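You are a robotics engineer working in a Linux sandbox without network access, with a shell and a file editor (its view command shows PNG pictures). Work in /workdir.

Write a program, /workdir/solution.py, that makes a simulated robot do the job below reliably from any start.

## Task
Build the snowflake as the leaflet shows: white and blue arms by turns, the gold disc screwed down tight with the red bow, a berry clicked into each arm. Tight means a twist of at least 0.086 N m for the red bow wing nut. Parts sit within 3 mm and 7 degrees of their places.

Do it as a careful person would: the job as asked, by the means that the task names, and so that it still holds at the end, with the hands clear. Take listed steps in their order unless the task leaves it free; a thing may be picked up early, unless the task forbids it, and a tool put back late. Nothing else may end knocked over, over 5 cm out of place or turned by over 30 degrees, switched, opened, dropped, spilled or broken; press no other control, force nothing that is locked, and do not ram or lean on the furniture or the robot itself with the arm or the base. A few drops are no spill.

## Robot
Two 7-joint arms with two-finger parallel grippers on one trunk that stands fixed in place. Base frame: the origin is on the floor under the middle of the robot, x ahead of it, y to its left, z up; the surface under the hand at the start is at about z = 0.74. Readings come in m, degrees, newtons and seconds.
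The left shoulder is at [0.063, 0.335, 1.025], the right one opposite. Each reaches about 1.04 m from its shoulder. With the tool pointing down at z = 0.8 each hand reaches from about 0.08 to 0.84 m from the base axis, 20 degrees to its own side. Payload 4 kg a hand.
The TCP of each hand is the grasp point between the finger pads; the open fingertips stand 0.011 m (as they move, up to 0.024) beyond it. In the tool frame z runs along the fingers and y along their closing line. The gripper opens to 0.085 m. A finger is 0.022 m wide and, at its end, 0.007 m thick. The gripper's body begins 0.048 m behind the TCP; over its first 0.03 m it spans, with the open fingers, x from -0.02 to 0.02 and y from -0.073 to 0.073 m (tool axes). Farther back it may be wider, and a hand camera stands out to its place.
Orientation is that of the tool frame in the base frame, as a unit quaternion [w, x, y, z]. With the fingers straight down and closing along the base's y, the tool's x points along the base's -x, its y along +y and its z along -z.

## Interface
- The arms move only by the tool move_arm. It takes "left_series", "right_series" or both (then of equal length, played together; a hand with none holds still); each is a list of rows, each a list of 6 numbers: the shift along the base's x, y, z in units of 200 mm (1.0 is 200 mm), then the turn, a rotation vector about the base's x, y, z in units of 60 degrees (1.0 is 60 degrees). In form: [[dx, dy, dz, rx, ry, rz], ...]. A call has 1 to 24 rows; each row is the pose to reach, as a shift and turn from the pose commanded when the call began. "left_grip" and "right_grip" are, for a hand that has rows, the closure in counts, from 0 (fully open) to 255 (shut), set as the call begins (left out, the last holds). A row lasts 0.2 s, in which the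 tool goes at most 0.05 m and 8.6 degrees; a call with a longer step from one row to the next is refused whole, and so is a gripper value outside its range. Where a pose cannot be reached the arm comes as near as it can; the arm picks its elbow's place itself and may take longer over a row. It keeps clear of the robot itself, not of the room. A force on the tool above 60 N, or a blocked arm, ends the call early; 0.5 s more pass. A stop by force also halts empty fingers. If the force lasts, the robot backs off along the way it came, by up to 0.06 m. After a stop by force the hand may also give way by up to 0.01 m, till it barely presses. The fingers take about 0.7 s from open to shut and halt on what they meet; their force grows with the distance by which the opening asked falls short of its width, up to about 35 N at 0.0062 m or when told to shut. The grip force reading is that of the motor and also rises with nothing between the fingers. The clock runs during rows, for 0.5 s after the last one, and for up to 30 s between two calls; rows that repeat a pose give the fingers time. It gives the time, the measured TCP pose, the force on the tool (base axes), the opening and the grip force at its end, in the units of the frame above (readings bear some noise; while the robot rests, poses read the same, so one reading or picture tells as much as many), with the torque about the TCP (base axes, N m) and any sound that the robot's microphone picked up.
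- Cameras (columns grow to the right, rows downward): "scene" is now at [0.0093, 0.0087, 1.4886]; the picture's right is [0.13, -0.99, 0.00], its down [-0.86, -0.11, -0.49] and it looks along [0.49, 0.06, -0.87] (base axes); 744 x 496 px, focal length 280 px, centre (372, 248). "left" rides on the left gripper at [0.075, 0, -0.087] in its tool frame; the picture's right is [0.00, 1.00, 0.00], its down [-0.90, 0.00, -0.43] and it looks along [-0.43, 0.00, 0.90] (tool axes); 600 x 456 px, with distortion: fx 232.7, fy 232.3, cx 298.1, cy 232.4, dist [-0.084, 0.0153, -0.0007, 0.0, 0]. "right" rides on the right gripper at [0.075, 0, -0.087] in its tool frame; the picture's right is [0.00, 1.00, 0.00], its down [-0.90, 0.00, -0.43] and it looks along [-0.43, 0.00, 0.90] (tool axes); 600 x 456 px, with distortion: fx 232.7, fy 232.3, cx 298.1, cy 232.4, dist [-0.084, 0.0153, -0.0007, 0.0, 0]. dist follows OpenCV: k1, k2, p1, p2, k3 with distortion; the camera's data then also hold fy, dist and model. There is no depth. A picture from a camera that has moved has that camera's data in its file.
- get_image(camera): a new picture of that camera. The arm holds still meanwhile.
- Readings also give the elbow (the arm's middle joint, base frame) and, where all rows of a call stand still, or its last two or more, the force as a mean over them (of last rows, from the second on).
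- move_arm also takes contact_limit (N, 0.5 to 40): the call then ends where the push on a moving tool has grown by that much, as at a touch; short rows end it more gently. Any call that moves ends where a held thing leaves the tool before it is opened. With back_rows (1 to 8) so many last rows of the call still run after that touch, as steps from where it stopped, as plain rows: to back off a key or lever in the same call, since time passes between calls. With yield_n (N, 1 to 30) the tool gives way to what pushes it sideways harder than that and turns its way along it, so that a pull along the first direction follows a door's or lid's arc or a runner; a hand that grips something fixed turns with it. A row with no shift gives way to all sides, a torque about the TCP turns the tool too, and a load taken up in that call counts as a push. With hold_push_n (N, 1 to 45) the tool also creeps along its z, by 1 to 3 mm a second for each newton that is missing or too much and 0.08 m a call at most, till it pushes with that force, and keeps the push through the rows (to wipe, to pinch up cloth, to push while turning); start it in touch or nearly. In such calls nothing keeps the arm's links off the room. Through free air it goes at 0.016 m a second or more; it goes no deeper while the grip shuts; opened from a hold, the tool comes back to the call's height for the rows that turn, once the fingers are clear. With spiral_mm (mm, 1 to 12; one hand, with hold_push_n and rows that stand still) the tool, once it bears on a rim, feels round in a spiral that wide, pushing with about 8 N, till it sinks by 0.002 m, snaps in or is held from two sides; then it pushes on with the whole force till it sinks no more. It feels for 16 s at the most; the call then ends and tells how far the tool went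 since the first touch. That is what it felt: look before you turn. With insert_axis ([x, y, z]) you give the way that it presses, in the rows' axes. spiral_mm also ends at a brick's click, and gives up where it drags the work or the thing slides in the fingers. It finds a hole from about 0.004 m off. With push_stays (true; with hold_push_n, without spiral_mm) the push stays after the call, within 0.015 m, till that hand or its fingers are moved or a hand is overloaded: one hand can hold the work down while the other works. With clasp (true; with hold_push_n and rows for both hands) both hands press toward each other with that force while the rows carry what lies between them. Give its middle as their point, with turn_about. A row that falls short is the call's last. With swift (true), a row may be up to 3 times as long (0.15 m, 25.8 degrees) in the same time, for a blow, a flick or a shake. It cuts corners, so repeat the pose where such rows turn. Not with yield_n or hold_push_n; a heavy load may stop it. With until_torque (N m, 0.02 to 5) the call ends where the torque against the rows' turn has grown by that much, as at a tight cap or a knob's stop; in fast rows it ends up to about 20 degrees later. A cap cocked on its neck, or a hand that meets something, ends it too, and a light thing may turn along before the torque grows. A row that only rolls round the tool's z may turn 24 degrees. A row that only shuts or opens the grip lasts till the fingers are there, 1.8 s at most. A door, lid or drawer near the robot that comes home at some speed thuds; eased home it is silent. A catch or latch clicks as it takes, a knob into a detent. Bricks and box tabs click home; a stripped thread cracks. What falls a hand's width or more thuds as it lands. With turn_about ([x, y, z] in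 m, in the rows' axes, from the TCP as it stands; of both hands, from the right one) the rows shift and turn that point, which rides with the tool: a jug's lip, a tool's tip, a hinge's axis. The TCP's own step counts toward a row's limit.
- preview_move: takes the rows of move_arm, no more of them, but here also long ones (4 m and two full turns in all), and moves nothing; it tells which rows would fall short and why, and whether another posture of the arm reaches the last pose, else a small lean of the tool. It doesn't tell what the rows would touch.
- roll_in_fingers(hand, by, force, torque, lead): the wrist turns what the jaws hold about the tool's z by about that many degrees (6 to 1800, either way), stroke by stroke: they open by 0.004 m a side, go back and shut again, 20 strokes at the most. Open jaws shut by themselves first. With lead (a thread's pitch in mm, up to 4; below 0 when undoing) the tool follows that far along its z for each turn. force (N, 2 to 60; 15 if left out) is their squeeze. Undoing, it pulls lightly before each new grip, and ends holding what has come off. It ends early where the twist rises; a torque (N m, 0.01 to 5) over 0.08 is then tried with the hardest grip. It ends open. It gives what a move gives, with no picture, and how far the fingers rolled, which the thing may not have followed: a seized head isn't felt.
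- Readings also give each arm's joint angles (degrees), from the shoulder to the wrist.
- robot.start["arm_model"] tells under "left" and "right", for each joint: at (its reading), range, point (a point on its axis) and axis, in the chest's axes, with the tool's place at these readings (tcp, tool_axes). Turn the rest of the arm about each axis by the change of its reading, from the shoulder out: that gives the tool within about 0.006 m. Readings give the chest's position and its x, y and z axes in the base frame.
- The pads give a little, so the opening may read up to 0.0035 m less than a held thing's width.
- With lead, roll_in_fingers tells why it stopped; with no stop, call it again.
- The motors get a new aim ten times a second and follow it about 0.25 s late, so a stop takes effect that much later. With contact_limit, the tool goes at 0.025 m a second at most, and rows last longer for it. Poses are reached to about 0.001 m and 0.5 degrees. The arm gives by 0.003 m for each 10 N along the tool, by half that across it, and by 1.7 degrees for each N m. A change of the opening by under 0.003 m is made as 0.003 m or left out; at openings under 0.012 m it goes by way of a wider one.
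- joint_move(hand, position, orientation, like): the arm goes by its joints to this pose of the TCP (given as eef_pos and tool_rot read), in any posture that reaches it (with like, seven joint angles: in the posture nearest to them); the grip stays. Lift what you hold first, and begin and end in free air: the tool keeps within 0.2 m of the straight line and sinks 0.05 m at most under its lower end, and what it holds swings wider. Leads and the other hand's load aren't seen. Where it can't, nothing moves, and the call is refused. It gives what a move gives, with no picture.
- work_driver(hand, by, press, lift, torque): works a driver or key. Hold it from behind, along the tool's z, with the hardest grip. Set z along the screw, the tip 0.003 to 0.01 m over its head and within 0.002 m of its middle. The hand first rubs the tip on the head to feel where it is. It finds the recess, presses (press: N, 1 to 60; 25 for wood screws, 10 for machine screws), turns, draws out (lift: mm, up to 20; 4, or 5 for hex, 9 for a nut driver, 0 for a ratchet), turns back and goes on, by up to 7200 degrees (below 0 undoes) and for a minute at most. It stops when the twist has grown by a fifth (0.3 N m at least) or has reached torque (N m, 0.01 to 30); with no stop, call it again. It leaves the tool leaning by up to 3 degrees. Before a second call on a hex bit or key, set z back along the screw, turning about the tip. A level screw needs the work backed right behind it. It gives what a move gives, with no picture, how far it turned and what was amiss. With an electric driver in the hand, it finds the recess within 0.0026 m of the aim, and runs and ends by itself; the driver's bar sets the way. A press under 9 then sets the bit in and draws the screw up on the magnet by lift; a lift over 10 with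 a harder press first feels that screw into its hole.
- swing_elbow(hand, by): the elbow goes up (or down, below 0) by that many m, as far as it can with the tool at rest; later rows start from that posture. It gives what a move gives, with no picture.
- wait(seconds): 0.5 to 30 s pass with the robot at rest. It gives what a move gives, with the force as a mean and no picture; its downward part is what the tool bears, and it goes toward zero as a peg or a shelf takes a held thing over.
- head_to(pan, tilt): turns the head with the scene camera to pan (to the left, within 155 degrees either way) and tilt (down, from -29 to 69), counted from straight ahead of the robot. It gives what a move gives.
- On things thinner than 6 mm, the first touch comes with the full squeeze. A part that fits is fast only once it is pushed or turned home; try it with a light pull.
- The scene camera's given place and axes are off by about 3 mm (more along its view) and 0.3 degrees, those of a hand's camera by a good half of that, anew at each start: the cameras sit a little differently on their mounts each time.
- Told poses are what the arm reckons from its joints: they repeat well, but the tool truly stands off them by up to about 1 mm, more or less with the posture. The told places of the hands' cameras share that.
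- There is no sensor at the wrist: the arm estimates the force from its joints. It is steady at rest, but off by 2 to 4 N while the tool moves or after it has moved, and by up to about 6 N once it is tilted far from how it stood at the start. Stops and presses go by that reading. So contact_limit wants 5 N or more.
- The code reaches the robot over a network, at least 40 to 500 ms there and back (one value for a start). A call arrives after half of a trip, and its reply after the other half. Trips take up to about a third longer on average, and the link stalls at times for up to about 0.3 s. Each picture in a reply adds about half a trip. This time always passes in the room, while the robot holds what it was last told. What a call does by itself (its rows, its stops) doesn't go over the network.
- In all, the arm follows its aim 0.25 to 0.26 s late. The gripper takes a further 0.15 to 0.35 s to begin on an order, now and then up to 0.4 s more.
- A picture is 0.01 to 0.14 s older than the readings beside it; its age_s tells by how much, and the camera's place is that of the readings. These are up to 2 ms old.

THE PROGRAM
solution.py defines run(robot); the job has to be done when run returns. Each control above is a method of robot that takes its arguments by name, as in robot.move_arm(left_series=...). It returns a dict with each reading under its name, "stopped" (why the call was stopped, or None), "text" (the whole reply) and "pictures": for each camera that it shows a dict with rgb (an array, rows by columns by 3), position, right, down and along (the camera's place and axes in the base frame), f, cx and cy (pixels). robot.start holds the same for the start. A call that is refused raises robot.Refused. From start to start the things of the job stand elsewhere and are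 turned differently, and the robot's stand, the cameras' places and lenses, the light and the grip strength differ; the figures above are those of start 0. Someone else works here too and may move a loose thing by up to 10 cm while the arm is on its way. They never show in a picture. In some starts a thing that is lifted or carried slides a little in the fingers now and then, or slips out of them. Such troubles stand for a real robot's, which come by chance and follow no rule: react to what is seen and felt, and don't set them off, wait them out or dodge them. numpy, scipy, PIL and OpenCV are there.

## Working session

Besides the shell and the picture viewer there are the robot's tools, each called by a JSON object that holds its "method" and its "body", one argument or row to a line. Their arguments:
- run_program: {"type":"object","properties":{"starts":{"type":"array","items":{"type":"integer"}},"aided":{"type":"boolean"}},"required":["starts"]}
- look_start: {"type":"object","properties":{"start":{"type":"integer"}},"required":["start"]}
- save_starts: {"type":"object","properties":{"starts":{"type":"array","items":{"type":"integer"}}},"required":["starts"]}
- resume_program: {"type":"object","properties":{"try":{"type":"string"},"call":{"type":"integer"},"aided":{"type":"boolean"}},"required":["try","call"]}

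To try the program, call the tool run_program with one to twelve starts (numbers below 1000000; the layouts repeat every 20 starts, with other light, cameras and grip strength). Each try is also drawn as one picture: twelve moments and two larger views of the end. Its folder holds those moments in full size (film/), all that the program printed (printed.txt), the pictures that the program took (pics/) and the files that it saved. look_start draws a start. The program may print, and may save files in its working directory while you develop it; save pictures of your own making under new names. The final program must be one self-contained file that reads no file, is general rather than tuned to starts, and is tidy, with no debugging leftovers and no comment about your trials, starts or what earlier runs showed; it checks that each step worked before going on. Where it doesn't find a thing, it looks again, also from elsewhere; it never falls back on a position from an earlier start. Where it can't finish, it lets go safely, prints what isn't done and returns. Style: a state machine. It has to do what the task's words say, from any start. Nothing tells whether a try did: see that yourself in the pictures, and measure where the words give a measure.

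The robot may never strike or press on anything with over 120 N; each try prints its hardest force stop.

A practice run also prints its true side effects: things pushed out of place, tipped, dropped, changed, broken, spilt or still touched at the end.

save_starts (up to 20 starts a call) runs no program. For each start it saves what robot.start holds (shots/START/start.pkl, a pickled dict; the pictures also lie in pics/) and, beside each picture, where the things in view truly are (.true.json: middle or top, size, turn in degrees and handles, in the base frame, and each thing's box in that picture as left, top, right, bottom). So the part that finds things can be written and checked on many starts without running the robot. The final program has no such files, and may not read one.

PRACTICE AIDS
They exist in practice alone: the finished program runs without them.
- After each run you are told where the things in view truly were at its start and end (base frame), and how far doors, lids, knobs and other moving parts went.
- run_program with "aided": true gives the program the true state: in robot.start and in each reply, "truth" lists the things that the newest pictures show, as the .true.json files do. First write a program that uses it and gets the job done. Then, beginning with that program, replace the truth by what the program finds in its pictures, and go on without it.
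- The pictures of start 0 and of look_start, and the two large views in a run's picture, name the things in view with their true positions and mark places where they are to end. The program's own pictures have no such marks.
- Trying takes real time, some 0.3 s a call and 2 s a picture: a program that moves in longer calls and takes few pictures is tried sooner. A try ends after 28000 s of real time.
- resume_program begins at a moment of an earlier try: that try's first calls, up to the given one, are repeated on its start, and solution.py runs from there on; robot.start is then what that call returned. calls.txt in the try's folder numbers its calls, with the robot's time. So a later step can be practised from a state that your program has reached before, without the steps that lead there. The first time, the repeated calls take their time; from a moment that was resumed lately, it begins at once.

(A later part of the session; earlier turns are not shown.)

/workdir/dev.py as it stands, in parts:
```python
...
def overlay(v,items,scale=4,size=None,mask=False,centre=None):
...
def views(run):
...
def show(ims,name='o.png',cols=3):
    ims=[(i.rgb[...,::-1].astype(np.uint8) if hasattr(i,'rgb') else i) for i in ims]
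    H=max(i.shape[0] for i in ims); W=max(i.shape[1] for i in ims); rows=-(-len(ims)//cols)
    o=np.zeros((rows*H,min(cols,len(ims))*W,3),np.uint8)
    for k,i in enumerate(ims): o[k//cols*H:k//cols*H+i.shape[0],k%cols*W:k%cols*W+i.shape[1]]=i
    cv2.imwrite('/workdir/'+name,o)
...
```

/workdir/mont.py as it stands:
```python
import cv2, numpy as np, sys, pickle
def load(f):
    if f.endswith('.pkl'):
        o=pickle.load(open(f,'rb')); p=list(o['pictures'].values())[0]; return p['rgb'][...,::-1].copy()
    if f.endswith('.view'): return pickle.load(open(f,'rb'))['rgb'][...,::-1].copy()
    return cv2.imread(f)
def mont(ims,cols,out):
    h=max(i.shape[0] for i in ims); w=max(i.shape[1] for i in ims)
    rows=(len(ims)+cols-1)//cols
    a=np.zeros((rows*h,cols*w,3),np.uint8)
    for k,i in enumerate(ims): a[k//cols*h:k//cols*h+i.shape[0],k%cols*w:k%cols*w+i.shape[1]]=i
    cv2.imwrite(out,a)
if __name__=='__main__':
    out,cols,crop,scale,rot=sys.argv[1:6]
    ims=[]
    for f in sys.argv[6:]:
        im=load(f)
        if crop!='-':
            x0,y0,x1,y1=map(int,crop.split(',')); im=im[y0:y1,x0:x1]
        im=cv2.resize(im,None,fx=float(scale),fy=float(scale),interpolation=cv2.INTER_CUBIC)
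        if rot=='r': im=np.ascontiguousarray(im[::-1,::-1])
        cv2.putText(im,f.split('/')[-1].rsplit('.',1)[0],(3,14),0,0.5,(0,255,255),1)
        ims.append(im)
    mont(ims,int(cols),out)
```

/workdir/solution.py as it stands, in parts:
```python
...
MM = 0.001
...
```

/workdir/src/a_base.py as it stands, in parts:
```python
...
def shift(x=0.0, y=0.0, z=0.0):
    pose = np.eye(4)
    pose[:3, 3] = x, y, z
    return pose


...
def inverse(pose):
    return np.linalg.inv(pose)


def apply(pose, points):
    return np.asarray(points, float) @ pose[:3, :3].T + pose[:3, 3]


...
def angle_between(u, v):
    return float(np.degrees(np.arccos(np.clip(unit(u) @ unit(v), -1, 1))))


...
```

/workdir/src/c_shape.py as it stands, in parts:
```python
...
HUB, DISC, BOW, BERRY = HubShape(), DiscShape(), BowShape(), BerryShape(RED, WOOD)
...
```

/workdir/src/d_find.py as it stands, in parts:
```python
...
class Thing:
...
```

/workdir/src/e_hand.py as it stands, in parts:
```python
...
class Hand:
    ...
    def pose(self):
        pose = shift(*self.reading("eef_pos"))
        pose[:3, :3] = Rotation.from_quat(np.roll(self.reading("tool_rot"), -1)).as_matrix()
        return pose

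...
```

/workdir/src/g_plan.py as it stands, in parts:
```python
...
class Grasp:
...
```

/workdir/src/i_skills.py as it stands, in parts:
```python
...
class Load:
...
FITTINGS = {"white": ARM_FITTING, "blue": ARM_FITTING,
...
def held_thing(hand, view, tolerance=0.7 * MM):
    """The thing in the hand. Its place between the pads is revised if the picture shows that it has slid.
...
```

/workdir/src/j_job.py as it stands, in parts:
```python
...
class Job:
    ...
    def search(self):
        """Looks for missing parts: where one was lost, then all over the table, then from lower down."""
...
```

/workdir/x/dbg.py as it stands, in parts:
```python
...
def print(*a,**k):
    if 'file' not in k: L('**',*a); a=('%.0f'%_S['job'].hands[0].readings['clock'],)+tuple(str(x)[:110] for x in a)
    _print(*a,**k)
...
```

```bash
cd /workdir && cat src/i_skills.py src/j_job.py
```

```text
# ---------------------------------------------------------------- handling the parts

HOVER = 50 * MM
HALF_TURN = 180.0


@dataclass
class Load:
    thing: Thing
    grasp: Grasp
    pose: np.ndarray        # in the tool frame


@dataclass
class Fitting:
    """How a kind of part is brought over its place."""
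    anchor: tuple           # the point that has to meet its counterpart
    lift: float             # the height over its seat at which it hangs free
    within: float           # how near it has to come
    askew: float            # by how many degrees it may be off
    slack: tuple            # how far it may have slid in the fingers


ARM_FITTING = Fitting((-35 * MM, 0, -ARM_THICK), 19.5 * MM, 0.6 * MM, 1.2, (3, 2, 3, 3, 5, 3))
FITTINGS = {"white": ARM_FITTING, "blue": ARM_FITTING,
            "disc": Fitting((0, 0, 0), 24.5 * MM, 0.4 * MM, 2.0, (2, 1, 0.3, 0.5, 2, 0.01)),
            "bow": Fitting((0, 0, 0), 10.5 * MM, 0.4 * MM, 3.5, (2, 1, 0.1, 0.3, 1, 0.3)),
            "berry": Fitting((0, 0, -STEM_TIP), 14 * MM, 0.5 * MM, 3.0, (2, 1, 0.05, 2, 1, 0.5))}


def held_thing(hand, view, tolerance=0.7 * MM):
    """The thing in the hand. Its place between the pads is revised if the picture shows that it has slid.

    Only an arm is large enough to show how far it lies along the line of sight, which is z here.
    """
    load, kind = hand.load, hand.load.thing.kind
    if not load.grasp.widths[0] < hand.gap < load.grasp.widths[1]:
        raise Setback(f"the {NAMES[kind]} is not in the fingers")
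    shape = SHADED_BERRY if kind == "berry" else SHAPES[kind]
    if kind in SLOTS and load.grasp.builds:
        shape = ArmShape(shape.mix, hand.gap / ARM_SPAN)
    sight = placed(turn_onto(UP, (load.pose - hand.mount)[:3, 3] * [1, 0, 1]), [0, 0, 19 * MM])
    seen_from, expected = [view.within(view.tool @ sight)], inverse(sight) @ load.pose
    options = dict(slack=FITTINGS[kind].slack, hidden=[view.fingers * (kind == "disc")], reaches=(3, 2, 1.5))
    seen = fit(seen_from, shape, expected, **options)
    if not seen.good(0.7):
        slid = [shift(x * MM) @ turn("y", angle) @ expected for x in (-6, -4, -2, 2, 4, 6) for angle in (0, -10, 10)]
        other = best_fit(seen_from, shape, slid, **options)
        seen = other if other.match > seen.match + 0.1 else seen
    moved = np.linalg.norm(apply(seen.pose, CLOUDS[kind]) - apply(expected, CLOUDS[kind]), axis=1).max()
    if seen.good(0.55) and (moved > tolerance or kind in SLOTS):
        load.pose = sight @ seen.pose
    elif not seen.good(0.4):
        raise Setback(f"the {NAMES[kind]} is not to be seen in the fingers")
    return Thing(kind, view.tool @ load.pose)


class Skills:
    """Picking parts up, laying them down and building them in."""

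    def __init__(self, bench, pilot):
        self.bench, self.pilot = bench, pilot

    def pick(self, plan):
        hand, thing, grasp = plan.hand, plan.thing, plan.grasp
        self.pilot.go(hand, shift(z=HOVER) @ grasp.tool, grasp.opening)
        hand.move(shift(z=28 * MM) @ grasp.tool, 0.015)
        hand.settle(shift(z=28 * MM) @ grasp.tool, 1 * MM)
        if hand.sink(28 * MM, 6) < 25 * MM:
            raise Setback(f"the fingers met something on the way to the {NAMES[thing.kind]}")
        seen = fit([hand.look()], SHAPES[thing.kind], thing.pose, (2, 2, 0.3, 1, 1, 0.01 if thing.kind == "disc" else 4))
        if not seen.good(0.4, 0.2):
            raise Setback(f"the {NAMES[thing.kind]} is not between the fingers")
        tool = placed(grasp.tool, grasp.tool[:3, 3] + (seen.pose - thing.pose)[:3, 3] * [1, 1, 0])
        hand.settle(shift(z=max(0.0, hand.pose[2, 3] - tool[2, 3])) @ tool, 1 * MM)
        in_tool = inverse(hand.pose) @ seen.pose
        in_tool[1, 3] = (inverse(grasp.tool) @ thing.pose)[1, 3]
        for gap in grasp.squeezes:
            hand.grip(gap)
        if not grasp.widths[0] < hand.gap < grasp.widths[1]:
            raise Setback(f"the fingers did not close on the {NAMES[thing.kind]}")
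        self.bench.loose.remove(thing)
        hand.load = Load(thing, grasp, in_tool)
        hand.rise(HOVER)
        if grasp.true:
            held_thing(hand, hand.look())

    def release(self, hand):
        """Opens the fingers and lifts them clear."""
        opening, hand.load = hand.load.grasp.opening, None
        hand.grip(opening)
        hand.rise(HOVER)

    def lay(self, hand, place):
        thing = hand.load.thing
        self.pilot.go(hand, shift(z=25 * MM) @ place @ inverse(hand.load.pose))
        hand.sink(25 * MM, 5)
        thing.pose, thing.distance = hand.pose @ hand.load.pose, np.inf
        self.release(hand)
        self.bench.loose.append(thing)

    def seat(self, view, key, held=None):
        """The pose in which a part is to sit, measured from the part that takes it."""
        bench = self.bench
        if key[0] in ("arm", "disc"):
            bench.update_hub(view, held)
            return slot_pose(bench.hub, key[1]) if key[0] == "arm" else bench.hub @ shift(z=ARM_THICK - HUB_TOP)
        base, slack, offset = ((bench.built["disc", 0], (2, 2, 0.2, 0.2, 0.2, 0.01), (0, 0, DISC_HEIGHT))
                               if key[0] == "bow" else
                               (bench.built["arm", key[1]], (2, 2, 0.4, 1, 1, 3), (ARM_HOLE, 0, BERRY_SEAT)))
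        seen = bench.measure(view, base.kind, base.pose, slack, held)
        if seen.good(0.5, 0.2):
            base.pose = seen.pose
        return shift(*apply(base.pose, offset))

    def bring(self, hand, key, place):
        """Brings the held part right over its seat, going by pictures that show both. Returns the seat."""
        kind = hand.load.thing.kind
        fitting = FITTINGS[kind]
        self.pilot.go(hand, shift(z=fitting.lift + 8 * MM) @ place @ inverse(hand.load.pose))
        for attempt in range(7):
            view = hand.look()
            held = held_thing(hand, view)
            seat = self.seat(view, key, held)
            swing = spin(turn_between(held.pose, seat)) if kind in SLOTS else turn_onto(held.pose[:3, 2], UP)
            askew = np.linalg.norm(turn_between(np.eye(4), swing)) > fitting.askew * (1 + attempt / 4)
            anchor, target = apply(held.pose, fitting.anchor), apply(seat, fitting.anchor) + UP * fitting.lift
            if not askew and apart(anchor, target) < fitting.within * (1 + attempt / 6) and abs(anchor - target)[2] < 1.2 * MM:
                return seat
            hand.move(shift(*target) @ (swing if askew else np.eye(4)) @ shift(*-anchor) @ hand.aim, 0.015)
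        raise Setback(f"the {NAMES[kind]} does not come to rest over its place")

    def seated(self, hand, kind, key):
        """Looks at a part in the snowflake. Returns its pose as seen from its seat; None if it is not there."""
        view = hand.look()
        seat = self.seat(view, key, self.bench.built.get(key))
        if kind == "bow":
            starts = [seat @ flat(0, 0, z * MM, yaw) for yaw in range(0, 180, 20) for z in (0, 5)]
            seen = best_fit([view], BOW, starts, (0.3, 0.3, 3, 1, 1, 20))
        elif kind == "berry":
            starts = [seat @ shift(z=z * MM) for z in (0, 5)]
            seen = best_fit([view], BERRY, starts, (0.3, 0.3, 3, 0.01, 0.01, 0.01))
            seen.match = seen.matches[0]
        else:
            seen = self.bench.measure(view, kind, seat, (2, 2, 2, 3, 3, 4 if kind in SLOTS else 0.01))
        if not seen.good(0.5, 0.25):
            self.bench.built.pop(key, None)
            return None
        self.bench.built[key] = Thing(kind, seen.pose)
        return inverse(seat) @ seen.pose

    def press(self, hand, point, depth, force):
        """Presses on a point with the shut fingertips."""
        over = placed(pointing_down(hand.easy_yaw(point)), point + UP * (fingertip(0) + 6 * MM))
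        self.pilot.go(hand, over, 0.0)
        hand.settle(over)
        hand.sink(6 * MM + depth, force, 2 * MM)
        hand.rise(HOVER, gap=0.05)

    def build_arm(self, hand, key, place):
        kind = hand.load.thing.kind
        self.bring(hand, key, place)
        if hand.sink(ARM_FITTING.lift, 7) < ARM_FITTING.lift - 6 * MM:
            raise Setback("the arm does not go into its slot")
        self.release(hand)
        for _ in range(3):
            off = self.seated(hand, kind, key)
            if off is None or apart(off[:3, 3], [0, 0]) > 4 * MM:
                break
            if apply(off, [ARM_TAIL, 0, 0])[2] < 1.5 * MM and tilt_of(off) < 3:
                return
            self.press(hand, apply(self.bench.built[key].pose, [-30 * MM, 0, 0]), 8 * MM, 6)
        self.bench.built.pop(key, None)
        raise Setback("the arm does not sit in its slot")

    def build_disc(self, hand, key, place):
        self.bring(hand, key, place)
        lift = FITTINGS["disc"].lift
        if hand.sink(lift + 2 * MM, 7) < lift - 3 * MM:
            raise Setback("the disc does not go down over the stud")
        self.release(hand)
        off = self.seated(hand, "disc", key)
        if off is None or np.abs(off[:3, 3]).max() > 3 * MM:
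            self.bench.built.pop(key, None)
            raise Setback("the disc does not sit on the stud")

    def build_bow(self, hand, key, place):
        """Sets the bow on the stud and starts its thread."""
        easy = hand.easy_yaw(place[:3, 3])
        place = place @ turn("z", easy + 120 - yaw_of(place @ inverse(hand.load.pose)))
        seat = self.bring(hand, key, place)
        if not 2.5 * MM < hand.sink(FITTINGS["bow"].lift, 6, 3 * MM) < FITTINGS["bow"].lift - 1 * MM:
            raise Setback("the bow does not meet the stud")
        hand.roll(-210, apply(hand.pose, hand.load.pose[:3, 3]), THREAD_PITCH)
        hand.grip(hand.load.grasp.opening)
        hand.load = None
        hand.rise(20 * MM)
        if self.seated(hand, "bow", key) is None:
            raise Setback("the bow does not stay on the stud")

    def tighten(self, hand):
        """Screws the bow down by half turns, till it twists out of line with the fingers.

        Held by the wings' ends with 20 N, that takes some 0.3 N m: well over what counts as tight.
        """
        key, bench = ("bow", 0), self.bench
        centre = apply(bench.built["disc", 0].pose, [0, 0, DISC_HEIGHT + 27 * MM])
        easy = hand.easy_yaw(centre)
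        for stroke in range(22):
            yaw = easy + 60 + wrap(heading(bench.built[key].pose[:3, 0]) + 30 - easy, HALF_TURN)
            if stroke == 0:
                self.pilot.go(hand, placed(pointing_down(yaw), centre), 53 * MM)
            else:
                hand.roll(yaw - easy - wrap(yaw_of(hand.aim) - easy), centre)
            hand.settle(placed(pointing_down(yaw), centre))
            hand.aim = placed(pointing_down(yaw), centre)
            width = hand.grip(39 * MM)
            if abs(width - BOW_LENGTH) > 1.5 * MM:
                raise Setback("the fingers did not close on the bow's wings")
            while yaw > easy - 85 and abs(hand.gap - width) < 0.5 * MM:
                hand.roll(-15, centre, THREAD_PITCH)
                yaw -= 15
            hand.grip(53 * MM)
            off = self.seated(hand, "bow", key)
            if off is None:
                raise Setback("the bow has come off the stud")
            if abs(wrap(heading(bench.built[key].pose[:3, 0]) + 90 - yaw, HALF_TURN)) > 9:
                hand.rise(30 * MM)
                if off[2, 3] > 2.5 * MM:
                    raise Setback("the bow has stuck before it is down")
                return
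        raise Setback("the bow does not get tight")

    def build_berry(self, hand, key, place):
        lift = FITTINGS["berry"].lift
        seat = self.bring(hand, key, place)
        hand.heard = ""
        gone = hand.sink(7 * MM, 6, 2 * MM)
        if gone < 4.5 * MM:
            raise Setback("the berry's stem does not find the hole")
        room = Planner(self.bench, [hand], hand.load.thing).reliefs[0].room(apply(hand.pose, hand_cloud(hand.gap)))
        hand.sink(min(lift - gone, room) + 4.5 * MM, 16, 2 * MM)
        self.release(hand)
        self.click(hand, key)

    def click(self, hand, key):
        """Makes sure that a berry that stands in its hole is clicked home."""
        for pressed in range(3):
            off = self.seated(hand, "berry", key)
            if off is None:
                raise Setback("the berry does not stand in its hole")
            if off[2, 3] < 2 * MM and ("snap" in hand.heard or pressed):
                return
            self.press(hand, self.bench.built[key].position + UP * BALL_RADIUS, max(off[2, 3], 0) + 6 * MM, 16)
        del self.bench.built[key]
        raise Setback("the berry does not click home")


# ---------------------------------------------------------------- the job

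State = Enum("State", "LOCATE CALIBRATE SEARCH CHOOSE APPROACH PICK PLACE TIGHTEN INSPECT RECOVER FINISH DONE")


class Job:
    """The state machine. Each state is the method of its name, which returns the next state."""
    MOST_SETBACKS = 40
    MOST_STEPS = 600

    def __init__(self, robot):
        self.robot = robot
        readings = dict(robot.start)
        self.hands = [Hand(robot, name, readings) for name in ("left", "right")]
        self.pilot = Pilot(self.hands)
        self.bench = self.skills = None
        self.hand = self.hands[0]       # the one at work
        self.plan = NO_PLAN
        self.looks = 0                  # close looks at the thing that is to be picked
        self.lost_at = None
        self.given_up = []              # the kinds that a whole search did not turn up
        self.calibrated = self.tight = self.inspected = False

    def run(self):
        state, setbacks = State.LOCATE, 0
        for step in range(self.MOST_STEPS + 5):
            try:
                state = getattr(self, state.name.lower())()
            except (Setback, self.robot.Refused) as setback:
                print(f"{state.name.lower()}: {setback}")
                setbacks += 1
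                state = State.DONE if state is State.FINISH else State.RECOVER
            if state is State.DONE:
                break
            if setbacks >= self.MOST_SETBACKS or step >= self.MOST_STEPS:
                state = State.FINISH
        self.report()

    def locate(self):
        """Parks the hands and finds the board and the leaflet with the head's camera."""
        for hand in sorted(self.hands, key=lambda hand: -hand.pose[1, 3] * hand.side):
            self.pilot.park(hand)
        found = leaflet = None
        for pan, tilt in ((0, 52), (0, 42), (0, 62), (-20, 52), (20, 52)):
            self.hand.call("head_to", pan=pan, tilt=tilt)
            view = View(self.robot.get_image(camera="scene")["pictures"]["scene"])
            found = find_board(view) or found
            leaflet = find_leaflet(view, found[0]) if found else None
            if leaflet is not None:
                break
        if found is None:
            print("The work board with the hub is not to be seen.")
            return State.FINISH
        self.bench = self.pilot.bench = Bench(*found, leaflet)
        self.skills = Skills(self.bench, self.pilot)
        return State.CALIBRATE

    def calibrate(self):
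        """Each hand looks at the hub from three sides. That tells where the hub and the camera truly are."""
        bench, hubs = self.bench, []
        for self.hand in self.hands:
            hand, rows, sights, yaws = self.hand, [], [], []
            for yaw in (-80, 0, 80, 40, -40):
                over = bench.hub[:3, 3] + UP * 64 * MM
                self.pilot.go(hand, placed(pointing_down(hand.easy_yaw(over) + yaw), over), 0.085)
                view = hand.look()
                starts = [bench.hub @ shift(x * MM, y * MM) for x, y in product(range(-10, 11, 5), repeat=2)]
                hub = best_fit([view], HUB, starts, (4, 4, 3, 0.5, 0.5, 3))
                if hub.good(0.6, 0.5):
                    rows.append(np.c_[np.eye(3)[:, :2], view.tool[:3, :3]])
                    sights.append(hub.pose[:3, 3] - UP * bench.hub[2, 3])
                    yaws.append(heading(hub.pose[:3, 0]))
                if len(rows) == 3:
                    break
            if len(rows) < 2:
                raise Setback(f"the {hand.name} hand's camera does not find the hub")
            solution = np.linalg.lstsq(np.vstack(rows), np.concatenate(sights), rcond=None)[0]
            hand.mount_error += solution[2:]
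            bench.hub = flat(*solution[:2], bench.hub[2, 3], np.mean(yaws))
            hubs.append(solution[:2])
            self.survey(hand)
        bench.board = placed(bench.hub, [*np.mean(hubs, 0), bench.board[2, 3]])
        self.calibrated = True
        return State.CHOOSE

    def survey(self, hand):
        """Looks over the hand's half of the table from high up."""
        self.bench.board = placed(self.bench.hub, self.bench.hub[:3, 3] - UP * HUB_TOP)
        for x, y in ((-0.09, 0.12), (0.0, 0.33)):
            self.look_from(hand, placed(pointing_down(180, 10), apply(self.bench.board, [x, y * hand.side, 0.27])))

    def look_from(self, hand, pose):
        self.hand = hand
        self.pilot.go(hand, pose, 0.085)
        return self.bench.observe(hand.look())

    def look_at(self, point, height, yaws=(0, -70, 70, -130, 130)):
        """Looks at a place from above, with whichever hand and from whichever side is the easiest."""
        relief, views = self.bench.relief(Pilot.MARGIN), []
        for hand, (rank, yaw), back in product(self.hands, enumerate(yaws), (0.0, 0.05, 0.1)):
            pose = placed(pointing_down(hand.easy_yaw(point) + yaw), [point[0] - back, point[1], TABLE_Z + height])
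            if relief.room(apply(pose, hand_cloud(0.085))) > Pilot.MARGIN:
                views.append((hand.strain(pose) + rank + 20 * back + 2 * apart(point, hand.aim[:3, 3]), hand, pose))
        cost, hand, pose = min(views, key=lambda view: view[0], default=(np.inf, None, None))
        return self.look_from(hand, pose) if np.isfinite(cost) else []

    def search(self):
        """Looks for missing parts: where one was lost, then all over the table, then from lower down."""
        bench = self.bench
        looks = [] if self.lost_at is None else [partial(self.look_at, self.lost_at, 0.15)]
        looks += [partial(self.survey, hand) for hand in sorted(self.hands, key=lambda hand: hand is not self.hand)]
        for yaws in ((0, -70, 70), (-90, 90)):
            looks += [partial(self.look_at, apply(bench.board, [x, y, 0]), 0.16, yaws)
                      for y in (-0.54, -0.36, -0.18, 0, 0.18, 0.36, 0.54) for x in (-0.06, 0.14)]
        for look in looks:
            look()
            if set(bench.missing()) <= set(self.given_up):
                break
        self.lost_at, self.given_up = None, bench.missing()
        return State.CHOOSE

    def next_kind(self):
        """The kind of part that comes next in the leaflet."""
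        return next((kind for kind in COUNTS if self.bench.wanted(kind)), None)

    def choose(self):
        bench, kind = self.bench, self.next_kind()
        if not set(bench.missing()) <= set(self.given_up):
            return State.SEARCH
        if ("bow", 0) in bench.built and not self.tight:
            return State.TIGHTEN
        if kind is None or not bench.of_kind(kind):
            return State.FINISH if self.inspected else State.INSPECT
        self.plan, self.looks = next_move(bench, self.hands, kind, bench.of_kind(kind)), 0
        if self.plan.thing:
            return State.APPROACH
        thing = min(bench.of_kind(kind), key=lambda thing: thing.troubles)
        self.look_at(thing.position, 0.085, np.roll((0, -70, 70, -130, 130), -thing.troubles))
        thing.troubles += 1
        if thing.troubles > 2:
            raise Setback(f"there is no way to take the {NAMES[kind]}")
        return State.CHOOSE

    def approach(self):
        """Hovers over the thing, looks at it closely and plans anew, till the plan stays as it is."""
        old, self.hand, kind = self.plan, self.plan.hand, self.next_kind()
        self.pilot.go(old.hand, shift(z=HOVER) @ old.grasp.tool, old.grasp.opening)
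        if old.thing not in self.bench.observe(old.hand.look()):
            self.lost_at = old.thing.position
            if old.thing in self.bench.loose:
                self.bench.loose.remove(old.thing)
            raise Setback(f"the {NAMES[old.thing.kind]} is no longer where it was")
        things = [old.thing] if old.thing.kind == kind else self.bench.of_kind(kind)
        self.plan, self.looks = next_move(self.bench, self.hands, kind, things), self.looks + 1
        if self.plan.thing is None or self.looks > 6:
            raise Setback(f"there is no way to take the {NAMES[old.thing.kind]}")
        way = inverse(old.grasp.tool) @ self.plan.grasp.tool
        same = self.plan.hand is old.hand and np.abs(way[:3, 3]).max() < 12 * MM and np.trace(way[:3, :3]) > 2.8
        return State.PICK if self.plan.thing is old.thing and (same or self.looks >= 3) else State.APPROACH

    def pick(self):
        self.hand, self.lost_at = self.plan.hand, self.plan.thing.position
        self.skills.pick(self.plan)
        return State.PLACE

    def place(self):
        plan = self.plan
        self.lost_at, self.inspected = plan.place[:3, 3], False
        if plan.key is None:
            self.skills.lay(self.hand, plan.place)
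        else:
            getattr(self.skills, f"build_{plan.key[0]}")(self.hand, plan.key, plan.place)
        self.plan = NO_PLAN
        return State.CHOOSE

    def tighten(self):
        self.hand = min(self.hands, key=lambda hand: apart(hand.aim[:3, 3], self.bench.hub[:3, 3]))
        self.skills.tighten(self.hand)
        self.tight = True
        return State.CHOOSE

    def inspect(self):
        """Looks at each part of the snowflake once more."""
        self.inspected = True
        return State.CHOOSE

    def recover(self):
        """Gets the hand clear. A part that it still holds is tried again, or else laid down."""
        hand, plan = self.hand, self.plan
        hand.aim = hand.pose
        if hand.load is None and hand.aim[2, 3] < Pilot.FLOOR + 30 * MM:
            hand.grip(plan.grasp.opening if plan.grasp else 53 * MM)
        hand.rise(max(0.0, Pilot.FLOOR + HOVER - hand.aim[2, 3]))
        if not self.calibrated:
            return State.CALIBRATE if self.bench else State.LOCATE
        if plan.thing:
            plan.thing.troubles += 1
        view, held = hand.look(), None
        try:
            held = hand.load and held_thing(hand, view)
        except Setback:
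            self.lost_at, hand.load = hand.pose[:3, 3], None
        self.bench.observe(view, held)
        if held is None:
            self.plan = NO_PLAN
            return State.CHOOSE
        thing = hand.load.thing
        thing.pose = held.pose
        pick = Plan(0.0, thing, hand, replace(hand.load.grasp, tool=view.tool))
        planner = Planner(self.bench, [hand], thing)
        building = planner.building([pick]) if plan.key and thing.troubles % 3 else NO_PLAN
        self.plan = building if building.thing else planner.laying([pick])
        if self.plan.thing is None:
            self.plan = plan
        return State.PLACE

    def finish(self):
        """Lets go of what is held, low over the table, and parks the hands."""
        for hand in self.hands:
            if hand.load:
                hand.sink(hand.pose[2, 3] - TABLE_Z, 6)
                self.skills.release(hand)
        for hand in sorted(self.hands, key=lambda hand: hand is not self.hand):
            self.pilot.park(hand)
        return State.DONE

    def report(self):
        undone = [f"{count} x {NAMES[kind]}" for kind in COUNTS
                  if (count := self.bench.wanted(kind) if self.bench else COUNTS[kind])]
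        undone += [] if self.tight else ["tightening the bow"]
        print("Not done: " + ", ".join(undone) + "." if undone else "The snowflake is built.")


def run(robot):
    Job(robot).run()
```

```bash
cd /workdir && cat dev.py sub.py x/dbg.py x/t12.py; ls x runs
```

```text
import glob, pickle, json, time
exec(''.join(open(f).read() for f in sorted(glob.glob('/workdir/src/[a-y]_*.py'))))
from mont import mont
np.set_printoptions(precision=4, suppress=True, linewidth=170)
NOM=np.eye(4); NOM[:3,:3]=Rotation.from_matrix(np.array([[0,1,0],[-0.9026,0,-0.4305],[-0.4305,0,0.9026]]).T).as_matrix(); NOM[:3,3]=[0.075,0,-0.087]
def pview(p,gap=0.085,hand=True): return View(p,NOM if hand else None,gap)
def pk(f,gap=0.085):
    o=pickle.load(open(f,'rb')); return pview(list(o['pictures'].values())[0],gap)
def png(f,gap=0.085):
    p=json.load(open(f[:-4]+'.json')); p['rgb']=cv2.imread(f)[...,::-1]; return pview(p,gap,'scene' not in f)
def desc(P): return '%s rv%s'%((P[:3,3]*1000).round(2),Rotation.from_matrix(P[:3,:3]).as_euler('ZYX',degrees=True).round(2))
def overlay(v,items,scale=4,size=None,mask=False,centre=None):
    pts=[]
    for shape,pose in items:
        for e in shape.edges(apply(inverse(pose),v.eye)): pts.append(v.project(apply(pose,e.points)))
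    allp=np.vstack(pts) if pts else np.array([centre]); c=(allp.min(0)+allp.max(0))/2 if centre is None else np.array(centre)
    size=size or int((allp.max(0)-allp.min(0)).max()+20)
    x0,y0=np.round(c-size/2).astype(int)
    M=np.array([[scale,0,-x0*scale],[0,scale,-y0*scale]],float)
    rgb=v.rgb.copy()
    if mask: rgb[v.fingers>0,0]+=70
    im=cv2.warpAffine(rgb.clip(0,255).astype(np.uint8)[...,::-1],M,(int(size*scale),int(size*scale)),flags=cv2.INTER_CUBIC)
    for p in (allp if pts else []): cv2.circle(im,tuple(np.round((p-[x0,y0])*scale*16).astype(int)),12,(0,255,0),-1,cv2.LINE_AA,4)
    return im
def vw(f):
    v=View.__new__(View); v.__dict__=pickle.load(open(f,'rb')); v.rgb=v.rgb.astype(np.float32); return v
NOMASK=np.zeros((456,600),np.uint8)
def run_dir(n): return [d for d in sorted(glob.glob(f'/workdir/runs/0[12][09]_start{n}')) if glob.glob(d+'/right_c2.view')][-1]
def truth(n):
    out=[]
    for f in glob.glob(f'/workdir/shots/{n%20}/pics/*.true.json'):
        t=json.load(open(f))
        for x in t['things']:
            if not any(o['name']==x['name'] and np.allclose(o['centre'],x['centre']) for o in out): out.append(x)
    return out
def calibrated(n):
    d=run_dir(n); hub=[x for x in truth(n) if 'hub' in x['name']][0]['centre']; out={}
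    for h in ('left','right'):
        vs=[vw(f'{d}/{h}_c{i}.view') for i in range(3)]
        fs=[best_fit([v],HUB,[flat(hub[0]+a,hub[1]+b,.766) for a in (-.003,.003) for b in (-.003,.003)],(4,4,3,.5,.5,3)) for v in vs]
        A=np.vstack([np.c_[np.eye(3)[:,:2],v.tool[:3,:3]] for v in vs]); y=np.concatenate([f.pose[:3,3]-[0,0,.766] for f in fs])
        s=np.linalg.lstsq(A,y,rcond=None)[0]
        for k in ('s0','s1','c0','c1','c2'):
            v=vw(f'{d}/{h}_{k}.view'); v.eye=v.eye-v.tool[:3,:3]@s[2:]; v.pose[:3,3]=v.eye; out[h[0]+k]=v
    return out,hub
KIND={'white snowflake arm':'white','blue snowflake arm':'blue','gold cover disc':'disc','red berry peg':'berry','red bow wing nut':'bow'}
def middle(t):
    return apply(t.pose,{'white':[.0021,0,-.009],'blue':[.0021,0,-.009],'disc':[0,0,.007],'bow':[0,0,.007],'berry':[0,0,-.0057]}[t.kind])
def compare(things,tr,tol=.003):
    out=[]; left=list(things)
    for x in tr:
        k=KIND.get(x['name'])
        if not k: continue
        c=[t for t in left if t.kind==k and apart(middle(t),x['centre'])<.025]
        if not c: out.append(f"MISS {k} {x['centre']}"); continue
        t=min(c,key=lambda t:apart(middle(t),x['centre'])); left.remove(t)
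        e=middle(t)-x['centre']; dt=tilt_of(t.pose)-x['tilt']
        if np.linalg.norm(e)>tol or abs(dt)>8: out.append(f"{k} {x['centre']} err {(e*1000).round(1)} tilt {tilt_of(t.pose):.0f}/{x['tilt']}")
    return out+[f'EXTRA {t.kind} {t.position}' for t in left]
def true_bench(n):
    tr=truth(n); hub=[x for x in tr if 'hub' in x['name']][0]['centre']
    B=Bench(flat(*hub[:2],.749),flat(*hub[:2],.766),flat(hub[0]+.29,hub[1],.74))
    for x in tr:
        k=KIND.get(x['name'])
        if not k: continue
        c=np.array(x['centre'])
        if k in SLOTS: P=flat(*c,x['yaw']+90)@shift(-.0021,0,.009)
        elif k=='disc': P=flat(*c)@shift(z=-.007)
        elif k=='bow': P=flat(*c,x['yaw'])@turn('x',90 if x['tilt']>60 else 0)@shift(z=-.007)
        elif x['tilt']<10: P=shift(*c)@shift(z=.0057)
        else: P=lying(c,BAZ(x['yaw']),90-x['tilt'])@shift(z=.0057)
        B.loose.append(Thing(k,P,.2))
    return B
BAZ=lambda y:y
def views(run):
    d=glob.glob(f'/workdir/runs/{run}*')[0]; ds=pickle.load(open(d+'/views.pkl','rb'))
    fs=[f for f in sorted(glob.glob(d+'/pics/*.png'),key=lambda f:int(f.split('/')[-1].split('_')[0])) if 'scene' not in f and '/000_' not in f]
    assert len(fs)==len(ds),(len(fs),len(ds))
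    class Lazy:
        def __len__(s): return len(ds)
        def __getitem__(s,i):
            v=View.__new__(View); v.__dict__=dict(ds[i]); v.rgb=cv2.imread(fs[i])[...,::-1].astype(np.float32); v.channels={}; v.file=fs[i]
            v.fingers=v.cover([apply(v.tool,p) for p in finger_pieces(v.gap)]); return v
    return Lazy()
def show(ims,name='o.png',cols=3):
    ims=[(i.rgb[...,::-1].astype(np.uint8) if hasattr(i,'rgb') else i) for i in ims]
    H=max(i.shape[0] for i in ims); W=max(i.shape[1] for i in ims); rows=-(-len(ims)//cols)
    o=np.zeros((rows*H,min(cols,len(ims))*W,3),np.uint8)
    for k,i in enumerate(ims): o[k//cols*H:k//cols*H+i.shape[0],k%cols*W:k%cols*W+i.shape[1]]=i
    cv2.imwrite('/workdir/'+name,o)
def bench_of(run):
    d=glob.glob(f'/workdir/runs/{run}*')[0]
    try: board,l=pickle.load(open(d+'/bench.pkl','rb')); l=None if l is None else board@l
    except FileNotFoundError:
        v=png(sorted(glob.glob(d+'/pics/*scene.png'))[1]); board,_=find_board(v); l=find_leaflet(v,board)
    return Bench(board,board@shift(z=HUB_TOP),l)
def seen(B,v): B.loose=[]; return ' '.join(f"{t.kind[:3]}{(t.position*1e3).round().astype(int).tolist()}t{tilt_of(t.pose):.0f}" for t in B.observe(v))
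def sub(f,a,b):
    f='/workdir/'+(f if '/' in f else [g for g in __import__('glob').glob('/workdir/src/'+f+'_*.py')][0][9:])
    s=open(f).read(); assert a in s,(f,a); open(f,'w').write(s.replace(a,b,1))


# ---- development wrapper
import pickle, time, traceback, sys
np.set_printoptions(precision=3, suppress=True, linewidth=200)
_log=open('log.txt','w'); _S={'job':None,'n':0,'views':[]}
def desc(P): return '%s ypr%s'%((P[:3,3]*1000).round(1),Rotation.from_matrix(P[:3,:3]).as_euler('ZYX',degrees=True).round(1))
def L(*a):
    j=_S['job']; print('%6.1f'%(j.hands[0].readings['clock'] if j else 0),*a,file=_log,flush=True)
def wrap_(cls,name,after=None,before=None):
    f=getattr(cls,name) if cls else globals()[name]
    def g(*a,**k):
        if before: before(*a,**k)
        r=f(*a,**k)
        if after: after(r,*a,**k)
        return r
    if cls: setattr(cls,name,g)
    else: globals()[name]=g
def pdesc(p): return 'none' if not p.thing else f"{p.thing.kind} {desc(p.thing.pose)} d{p.thing.distance:.2f} {p.hand.name} cost {p.cost:.1f} g{p.grasp.cost:.1f} key {p.key} tool {desc(p.grasp.tool)} place {desc(p.place)}"
def _look(v,h):
    _S['views'].append(dict({k:x for k,x in v.__dict__.items() if k not in('rgb','channels','fingers')},name=h.name,gap=h.gap,call=_S['n']))
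    L('  look',len(_S['views'])-1,'call',_S['n'],h.name,desc(v.tool),'gap',h.gap)
wrap_(Hand,'look',_look)
def _state(n):
    def b(j): _S['job']=j; L(n.upper(),'call',_S['n'],'cpu %.0f'%time.process_time())
    return b
for st in State:
    if st.name!='DONE': wrap_(Job,st.name.lower(),before=_state(st.name))
wrap_(None,'next_move',lambda r,*a:L('  plan',pdesc(r)))
wrap_(None,'held_thing',lambda r,h,v:L('   held',desc(inverse(v.tool)@r.pose),'m %.2f'%_S['fit'].match,np.round(_S['fit'].matches,2)))
def _fit(r,*a,**k): _S['fit']=r
wrap_(None,'fit',_fit); wrap_(None,'best_fit',_fit)
wrap_(Skills,'seat',lambda r,s,v,key,*a:L('   seat',key,desc(r),'m %.2f seen %.2f'%(_S['fit'].match,_S['fit'].seen)))
wrap_(Skills,'seated',lambda r,s,h,kind,key:L('   seated',key,None if r is None else desc(r),'m %.2f seen %.2f'%(_S['fit'].match,_S['fit'].seen)))
wrap_(Hand,'sink',lambda r,h,d,f,*a:L('   sink %.1f of %.1f'%(r*1e3,d*1e3),h.reading('force'),h.readings['stopped'],h.heard))
wrap_(Hand,'grip',lambda r,h,g:L('   grip %.1f -> %.1f'%(g*1e3,r*1e3),h.reading('grip_force')))
wrap_(Hand,'repose',lambda r,h,p:L('   repose',h.name,np.degrees(h.joints).round()))
wrap_(Pilot,'fly',lambda r,p,h,g,*a,**k:L('   flew',h.name,desc(h.pose),np.degrees(h.joints).round()))
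wrap_(Bench,'observe',lambda r,b,*a:L('   saw',' '.join(f"{t.kind[:3]}{(t.position*1e3).round().astype(int).tolist()}t{tilt_of(t.pose):.0f}" for t in r),'missing',b.missing()))
class Counting:
    def __init__(s,r): s.r=r; s.start=r.start; s.Refused=r.Refused
    def __getattr__(s,n):
        def f(**k):
            _S['n']+=1
            return getattr(s.r,n)(**k)
        return f
_print=print
def print(*a,**k):
    if 'file' not in k: L('**',*a); a=('%.0f'%_S['job'].hands[0].readings['clock'],)+tuple(str(x)[:110] for x in a)
    _print(*a,**k)
def run(robot):
    try: Job(Counting(robot)).run()
    except Exception: L(traceback.format_exc()); _print(traceback.format_exc()[-900:])
    b=_S['job'].bench; pickle.dump((b.board,b.leaflet),open('bench.pkl','wb'))
    pickle.dump(_S['views'],open('views.pkl','wb'))
from dev import *
import re,sys
class H: pass
for run in sys.argv[2:]:
    V=views(run); d=glob.glob(f'runs/{run}*')[0]; cur=None; load=None; out=[]
    for l in open(d+'/log.txt'):
        m=re.search(r'look (\d+)',l)
        if m: cur=int(m[1])
        m=re.search(r'plan (\w+) ',l)
        if m: kind=m[1]
        if 'PICK' in l:
            if len(out)>1: print(' '.join(out))
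            load=None; out=[]
        m=re.search(r'held \[(.*?)\] ypr\[(.*?)\]',l)
        if m and kind==sys.argv[1]:
            v=V[cur]; h=H(); h.gap=v.gap; h.mount=inverse(v.tool)@v.pose
            first=load is None
            if first:
                P=shift(*np.array(m[1].split(),float)*MM); P[:3,:3]=Rotation.from_euler('ZYX',np.array(m[2].split(),float),degrees=True).as_matrix()
                load=Load(Thing(kind,P),Grasp(None,0,(),(0,1),builds=True),P); P0=P
            h.load=load; fs=[]; f0=fit
            def fit(*a,**k): r=f0(*a,**k); fs.append(r); return r
            old=load.pose.copy()
            try: held_thing(h,v,0.0); an=FITTINGS[kind].anchor; e=(apply(load.pose,an)-apply(P0,an))*1e3; out.append(f'{cur}:[{e[0]:.1f} {e[1]:.1f} {e[2]:.1f} r{angle_between(load.pose[:3,2],P0[:3,2]):.0f} m{fs[0].match:.2f}]')
            except Setback: out.append(f'{cur}:LOST m{fs[0].match:.2f}')
            fit=f0
            if first: P0=load.pose.copy()
            load.pose=P0.copy()
runs:
002_start0
003_start0
004_start0
005_start0
006_start0
007_start0
008_start0
009_start0
010_start0
011_start0
012_start0
013_start0
014_start0
015_start0
016_start0
017_start0
018_start0
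019_start0
019_start1
019_start2
019_start3
019_start4
019_start5
019_start6
019_start7
019_start8
019_start9
020_start0
020_start1
020_start10
020_start11
020_start2
020_start7
020_start8
020_start9
021_start27
022_start22
022_start33
022_start47

x:
B0.pkl
B1.pkl
B10.pkl
B11.pkl
B2.pkl
B3.pkl
B4.pkl
B5.pkl
B6.pkl
B7.pkl
B8.pkl
B9.pkl
W.pkl
dbg.py
e10.py
e11.py
e12.py
e13.py
e14.py
e15.py
e16.py
e17.py
e6.py
e7.py
e8.py
e9.py
lib.py
t10.py
t11.py
t12.py
t5.py
t6.py
t7.py
t8.py
t9.py
```

```bash
cd /workdir && cat > x/t12.py <<'E'
from dev import *
import dev
import re,sys
class H: pass
f0=dev.fit; fs=[]
def spy(*a,**k): r=f0(*a,**k); fs.append(r); return r
dev.fit=spy
for run in sys.argv[2:]:
    V=views(run); d=glob.glob(f'runs/{run}*')[0]; cur=None; load=None; out=[]
    for l in open(d+'/log.txt'):
        m=re.search(r'look (\d+)',l)
        if m: cur=int(m[1])
        m=re.search(r'plan (\w+) ',l)
        if m: kind=m[1]
        if 'PICK' in l:
            if len(out)>1: print(' '.join(out))
            load=None; out=[]
        m=re.search(r'held \[(.*?)\] ypr\[(.*?)\]',l)
        if m and kind==sys.argv[1]:
            v=V[cur]; h=H(); h.gap=v.gap; h.mount=inverse(v.tool)@v.pose
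            first=load is None
            if first:
                P=shift(*np.array(m[1].split(),float)*MM); P[:3,:3]=Rotation.from_euler('ZYX',np.array(m[2].split(),float),degrees=True).as_matrix()
                load=Load(Thing(kind,P),Grasp(None,0,(),(0,1),builds=True),P); P0=P
            h.load=load; fs.clear()
            try: held_thing(h,v,0.0); an=FITTINGS[kind].anchor; e=(apply(load.pose,an)-apply(P0,an))*1e3; out.append(f'{cur}:[{e[0]:.1f} {e[1]:.1f} {e[2]:.1f} r{angle_between(load.pose[:3,2],P0[:3,2]):.0f} m{fs[0].match:.2f}]')
            except Setback: out.append(f'{cur}:LOST m{fs[0].match:.2f}')
            if first: P0=load.pose.copy()
            load.pose=P0.copy()
E
for k in berry bow disc; do echo == $k; ./py x/t12.py $k 022_start47 022_start33 022_start22 | cut -c1-420 | head -14; done
```

```text
== berry
80:[0.2 0.1 0.0 r1 m0.94] 81:[-0.3 -0.0 -0.1 r0 m0.80] 82:[-3.8 0.0 -0.5 r10 m0.56]
91:[-0.0 0.1 0.0 r1 m1.00] 93:[-0.1 0.1 0.0 r0 m0.95] 94:[-0.1 -0.1 -0.1 r0 m0.82] 95:[-0.2 -0.1 -0.1 r0 m0.91]
103:[0.0 -0.0 0.0 r0 m0.97] 104:[-0.2 0.0 -0.0 r0 m0.76] 105:[-0.0 0.1 -0.0 r0 m0.95] 106:[0.1 0.1 -0.0 r0 m0.93]
113:[0.1 -0.0 0.1 r0 m0.87] 114:[-0.0 0.5 -0.0 r0 m0.70] 115:[0.2 0.6 0.1 r0 m0.67] 116:[-0.1 -0.1 -0.1 r0 m0.70] 117:[-0.0 -0.1 -0.0 r0 m0.82] 118:[0.1 0.3 0.1 r0 m0.73] 119:[-0.4 0.1 -0.3 r0 m0.77] 120:[-0.3 -0.1 -0.2 r1 m0.66] 121:[-0.1 -0.3 -0.2 r1 m0.74] 122:[-0.2 -0.0 -0.2 r0 m0.77] 123:[-0.2 -0.1 -0.2 r0 m0.76] 124:[-0.4 -0.2 -0.2 r1 m0.81]
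130:[0.1 0.1 0.1 r1 m0.95] 131:[-0.0 0.0 -0.0 r0 m0.92]
245:[-0.0 -0.0 0.0 r0 m0.76] 246:[0.3 0.4 0.2 r1 m0.75] 247:[-0.0 0.0 0.1 r0 m0.81] 248:[-0.2 0.1 0.0 r0 m0.80] 249:[-0.2 0.1 0.0 r1 m0.85] 250:[-0.1 0.1 -0.0 r0 m0.91]
276:[0.0 0.2 0.0 r1 m0.94] 277:[-0.0 0.1 -0.0 r0 m0.96] 278:[-0.0 0.1 -0.0 r0 m0.91] 279:[-0.0 0.0 -0.0 r0 m0.70] 281:[-0.2 0.1 -0.1 r1 m0.85]
285:[0.0 0.0 -0.0 r1 m0.99] 286:[-0.1 -0.1 -0.0 r0 m0.92] 287:[-0.0 0.1 -0.1 r1 m0.89] 288:[-0.0 0.0 -0.1 r0 m0.82]
307:[-0.0 0.1 0.0 r1 m0.95] 308:[-0.1 0.7 -0.0 r2 m0.76] 309:[-0.0 0.0 -0.0 r1 m0.79] 310:[0.0 0.3 -0.0 r1 m0.76] 311:[-0.4 -0.6 -0.5 r1 m0.67] 312:[-0.1 -0.5 0.0 r1 m0.70] 313:[-0.0 -0.5 0.0 r1 m0.72] 314:[-0.0 -0.5 -0.0 r1 m0.70] 315:[-0.1 -0.1 -0.0 r0 m0.64] 316:[-0.2 0.0 -0.0 r1 m0.97]
323:[0.0 -0.0 -0.0 r1 m0.94] 325:[-0.0 0.1 -0.0 r0 m0.90]
78:[-0.0 0.1 -0.0 r1 m0.90] 79:[-0.0 -0.1 -0.0 r0 m0.90] 80:[0.0 0.0 -0.0 r0 m0.80] 81:[-0.0 -0.0 -0.1 r1 m0.81]
91:[-0.0 0.0 0.0 r0 m1.00] 92:[-0.1 -0.0 -0.1 r0 m0.81] 93:[-0.2 0.1 -0.1 r0 m0.94] 94:[-0.0 -0.1 -0.2 r0 m0.94]
105:[0.0 0.1 0.1 r0 m0.96] 106:[-0.0 -0.7 -0.1 r2 m0.84] 107:[0.1 0.3 -0.0 r1 m0.71] 108:[0.1 -0.5 -0.0 r1 m0.78] 109:[-0.3 -0.1 -0.1 r1 m0.83] 110:[-0.2 -0.2 -0.1 r1 m0.86] 112:[-0.0 0.0 -0.2 r0 m0.95] 113:[1.6 -0.3 1.2 r1 m0.76] 114:[1.5 -0.2 1.2 r1 m0.87] 115:[1.6 -0.5 1.2 r1 m0.94] 117:[1.6 -0.4 1.3 r1 m0.77] 118:[1.3 -0.5 1.0 r1 m0.77] 119:[1.4 -0.2 1.1 r0 m0.66] 121:[1.5 -0.2 1.0 r0 m0.81]
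137:[0.0 0.1 0.1 r1 m0.99] 138:[-0.0 -0.1 -0.1 r0 m0.66] 140:[-0.2 0.3 -0.0 r1 m0.85] 141:[-0.3 0.5 -0.2 r2 m0.77] 142:[-0.2 -0.1 -0.1 r0 m0.85] 143:[-0.3 -0.1 -0.3 r0 m0.85] 144:[-0.5 -0.5 -0.5 r1 m0.57] 145:[-0.2 -0.1 -0.1 r0 m0.72] 146:[-0.5 -0.1 -0.5 r0 m0.85] 148:[-0.3 0.2 -0.4 r1 m0.72] 149:[-0.3 0.2 -0.4 r1 m0.76] 150:[-0.3 0.2 -0.4 r1 m0.79]
== bow
58:[-0.0 0.0 -0.0 r0 m0.79] 59:[-0.1 0.0 -0.0 r0 m0.78] 60:[-0.0 -0.0 -0.0 r0 m0.78] 61:[-0.0 -0.0 -0.0 r0 m0.77] 62:[-0.0 -0.0 -0.0 r0 m0.77] 63:[-0.0 -0.0 -0.0 r0 m0.77] 64:[-0.0 -0.0 -0.0 r0 m0.76]
55:[-0.0 0.0 0.0 r0 m0.78] 56:[-0.0 0.0 0.0 r0 m0.77] 57:[-0.0 0.0 0.0 r0 m0.75]
58:[0.0 -0.0 0.0 r0 m0.75] 59:[0.1 0.0 0.1 r0 m0.73] 60:[0.1 -0.0 0.1 r0 m0.73] 61:[0.1 -0.1 0.1 r0 m0.72] 62:[0.1 -0.0 0.0 r0 m0.70]
== disc
50:[0.0 -0.0 -0.1 r0 m0.89] 51:[-0.0 -0.0 0.1 r0 m0.83] 52:[-0.0 -0.0 0.1 r0 m0.85] 53:[-0.1 -0.0 0.1 r0 m0.87] 54:[-0.0 -0.0 0.1 r0 m0.85]
49:[0.1 -0.0 -0.0 r0 m0.95] 50:[-0.2 0.0 -0.0 r1 m0.84] 51:[-0.2 -0.0 -0.2 r1 m0.86]
49:[0.0 0.0 0.0 r0 m0.51] 50:[0.0 0.0 0.0 r0 m0.51] 51:[-0.2 0.0 -0.2 r1 m0.55] 52:[0.0 0.0 0.0 r0 m0.53] 53:[0.0 0.0 0.0 r0 m0.53] 54:[-0.2 0.0 -0.2 r1 m0.55]
```

```bash
cd /workdir && cat > x/t13.py <<'E'
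from dev import *
import re
def held_at(run,idx):
    d=glob.glob(f'runs/{run}*')[0]; cur=None
    for l in open(d+'/log.txt'):
        m=re.search(r'look (\d+)',l)
        if m: cur=int(m[1])
        m=re.search(r'held \[(.*?)\] ypr\[(.*?)\]',l)
        if m and cur==idx:
            P=shift(*np.array(m[1].split(),float)*MM); P[:3,:3]=Rotation.from_euler('ZYX',np.array(m[2].split(),float),degrees=True).as_matrix(); return P
ims=[]
for run,i0,idx,sh in (('022_start47',80,(80,81,82),BERRY),('022_start22',105,(105,112,113),BERRY),('022_start22',49,(49,50,54),DISC)):
    V=views(run); P=held_at(run,i0)
    for i in idx:
        v=V[i]; ims.append(overlay(v,[(sh,v.tool@P)],scale=4 if sh is BERRY else 2,size=100 if sh is BERRY else 200))
show(ims)
E
./py x/t13.py
```

```text
Traceback (most recent call last):
  File "/workdir/x/t13.py", line 15, in <module>
    v=V[i]; ims.append(overlay(v,[(sh,v.tool@P)],scale=4 if sh is BERRY else 2,size=100 if sh is BERRY else 200))
                                      ~~~~~~^~
ValueError: matmul: Input operand 1 does not have enough dimensions (has 0, gufunc core with signature (n?,k),(k,m?)->(n?,m?) requires 1)
```

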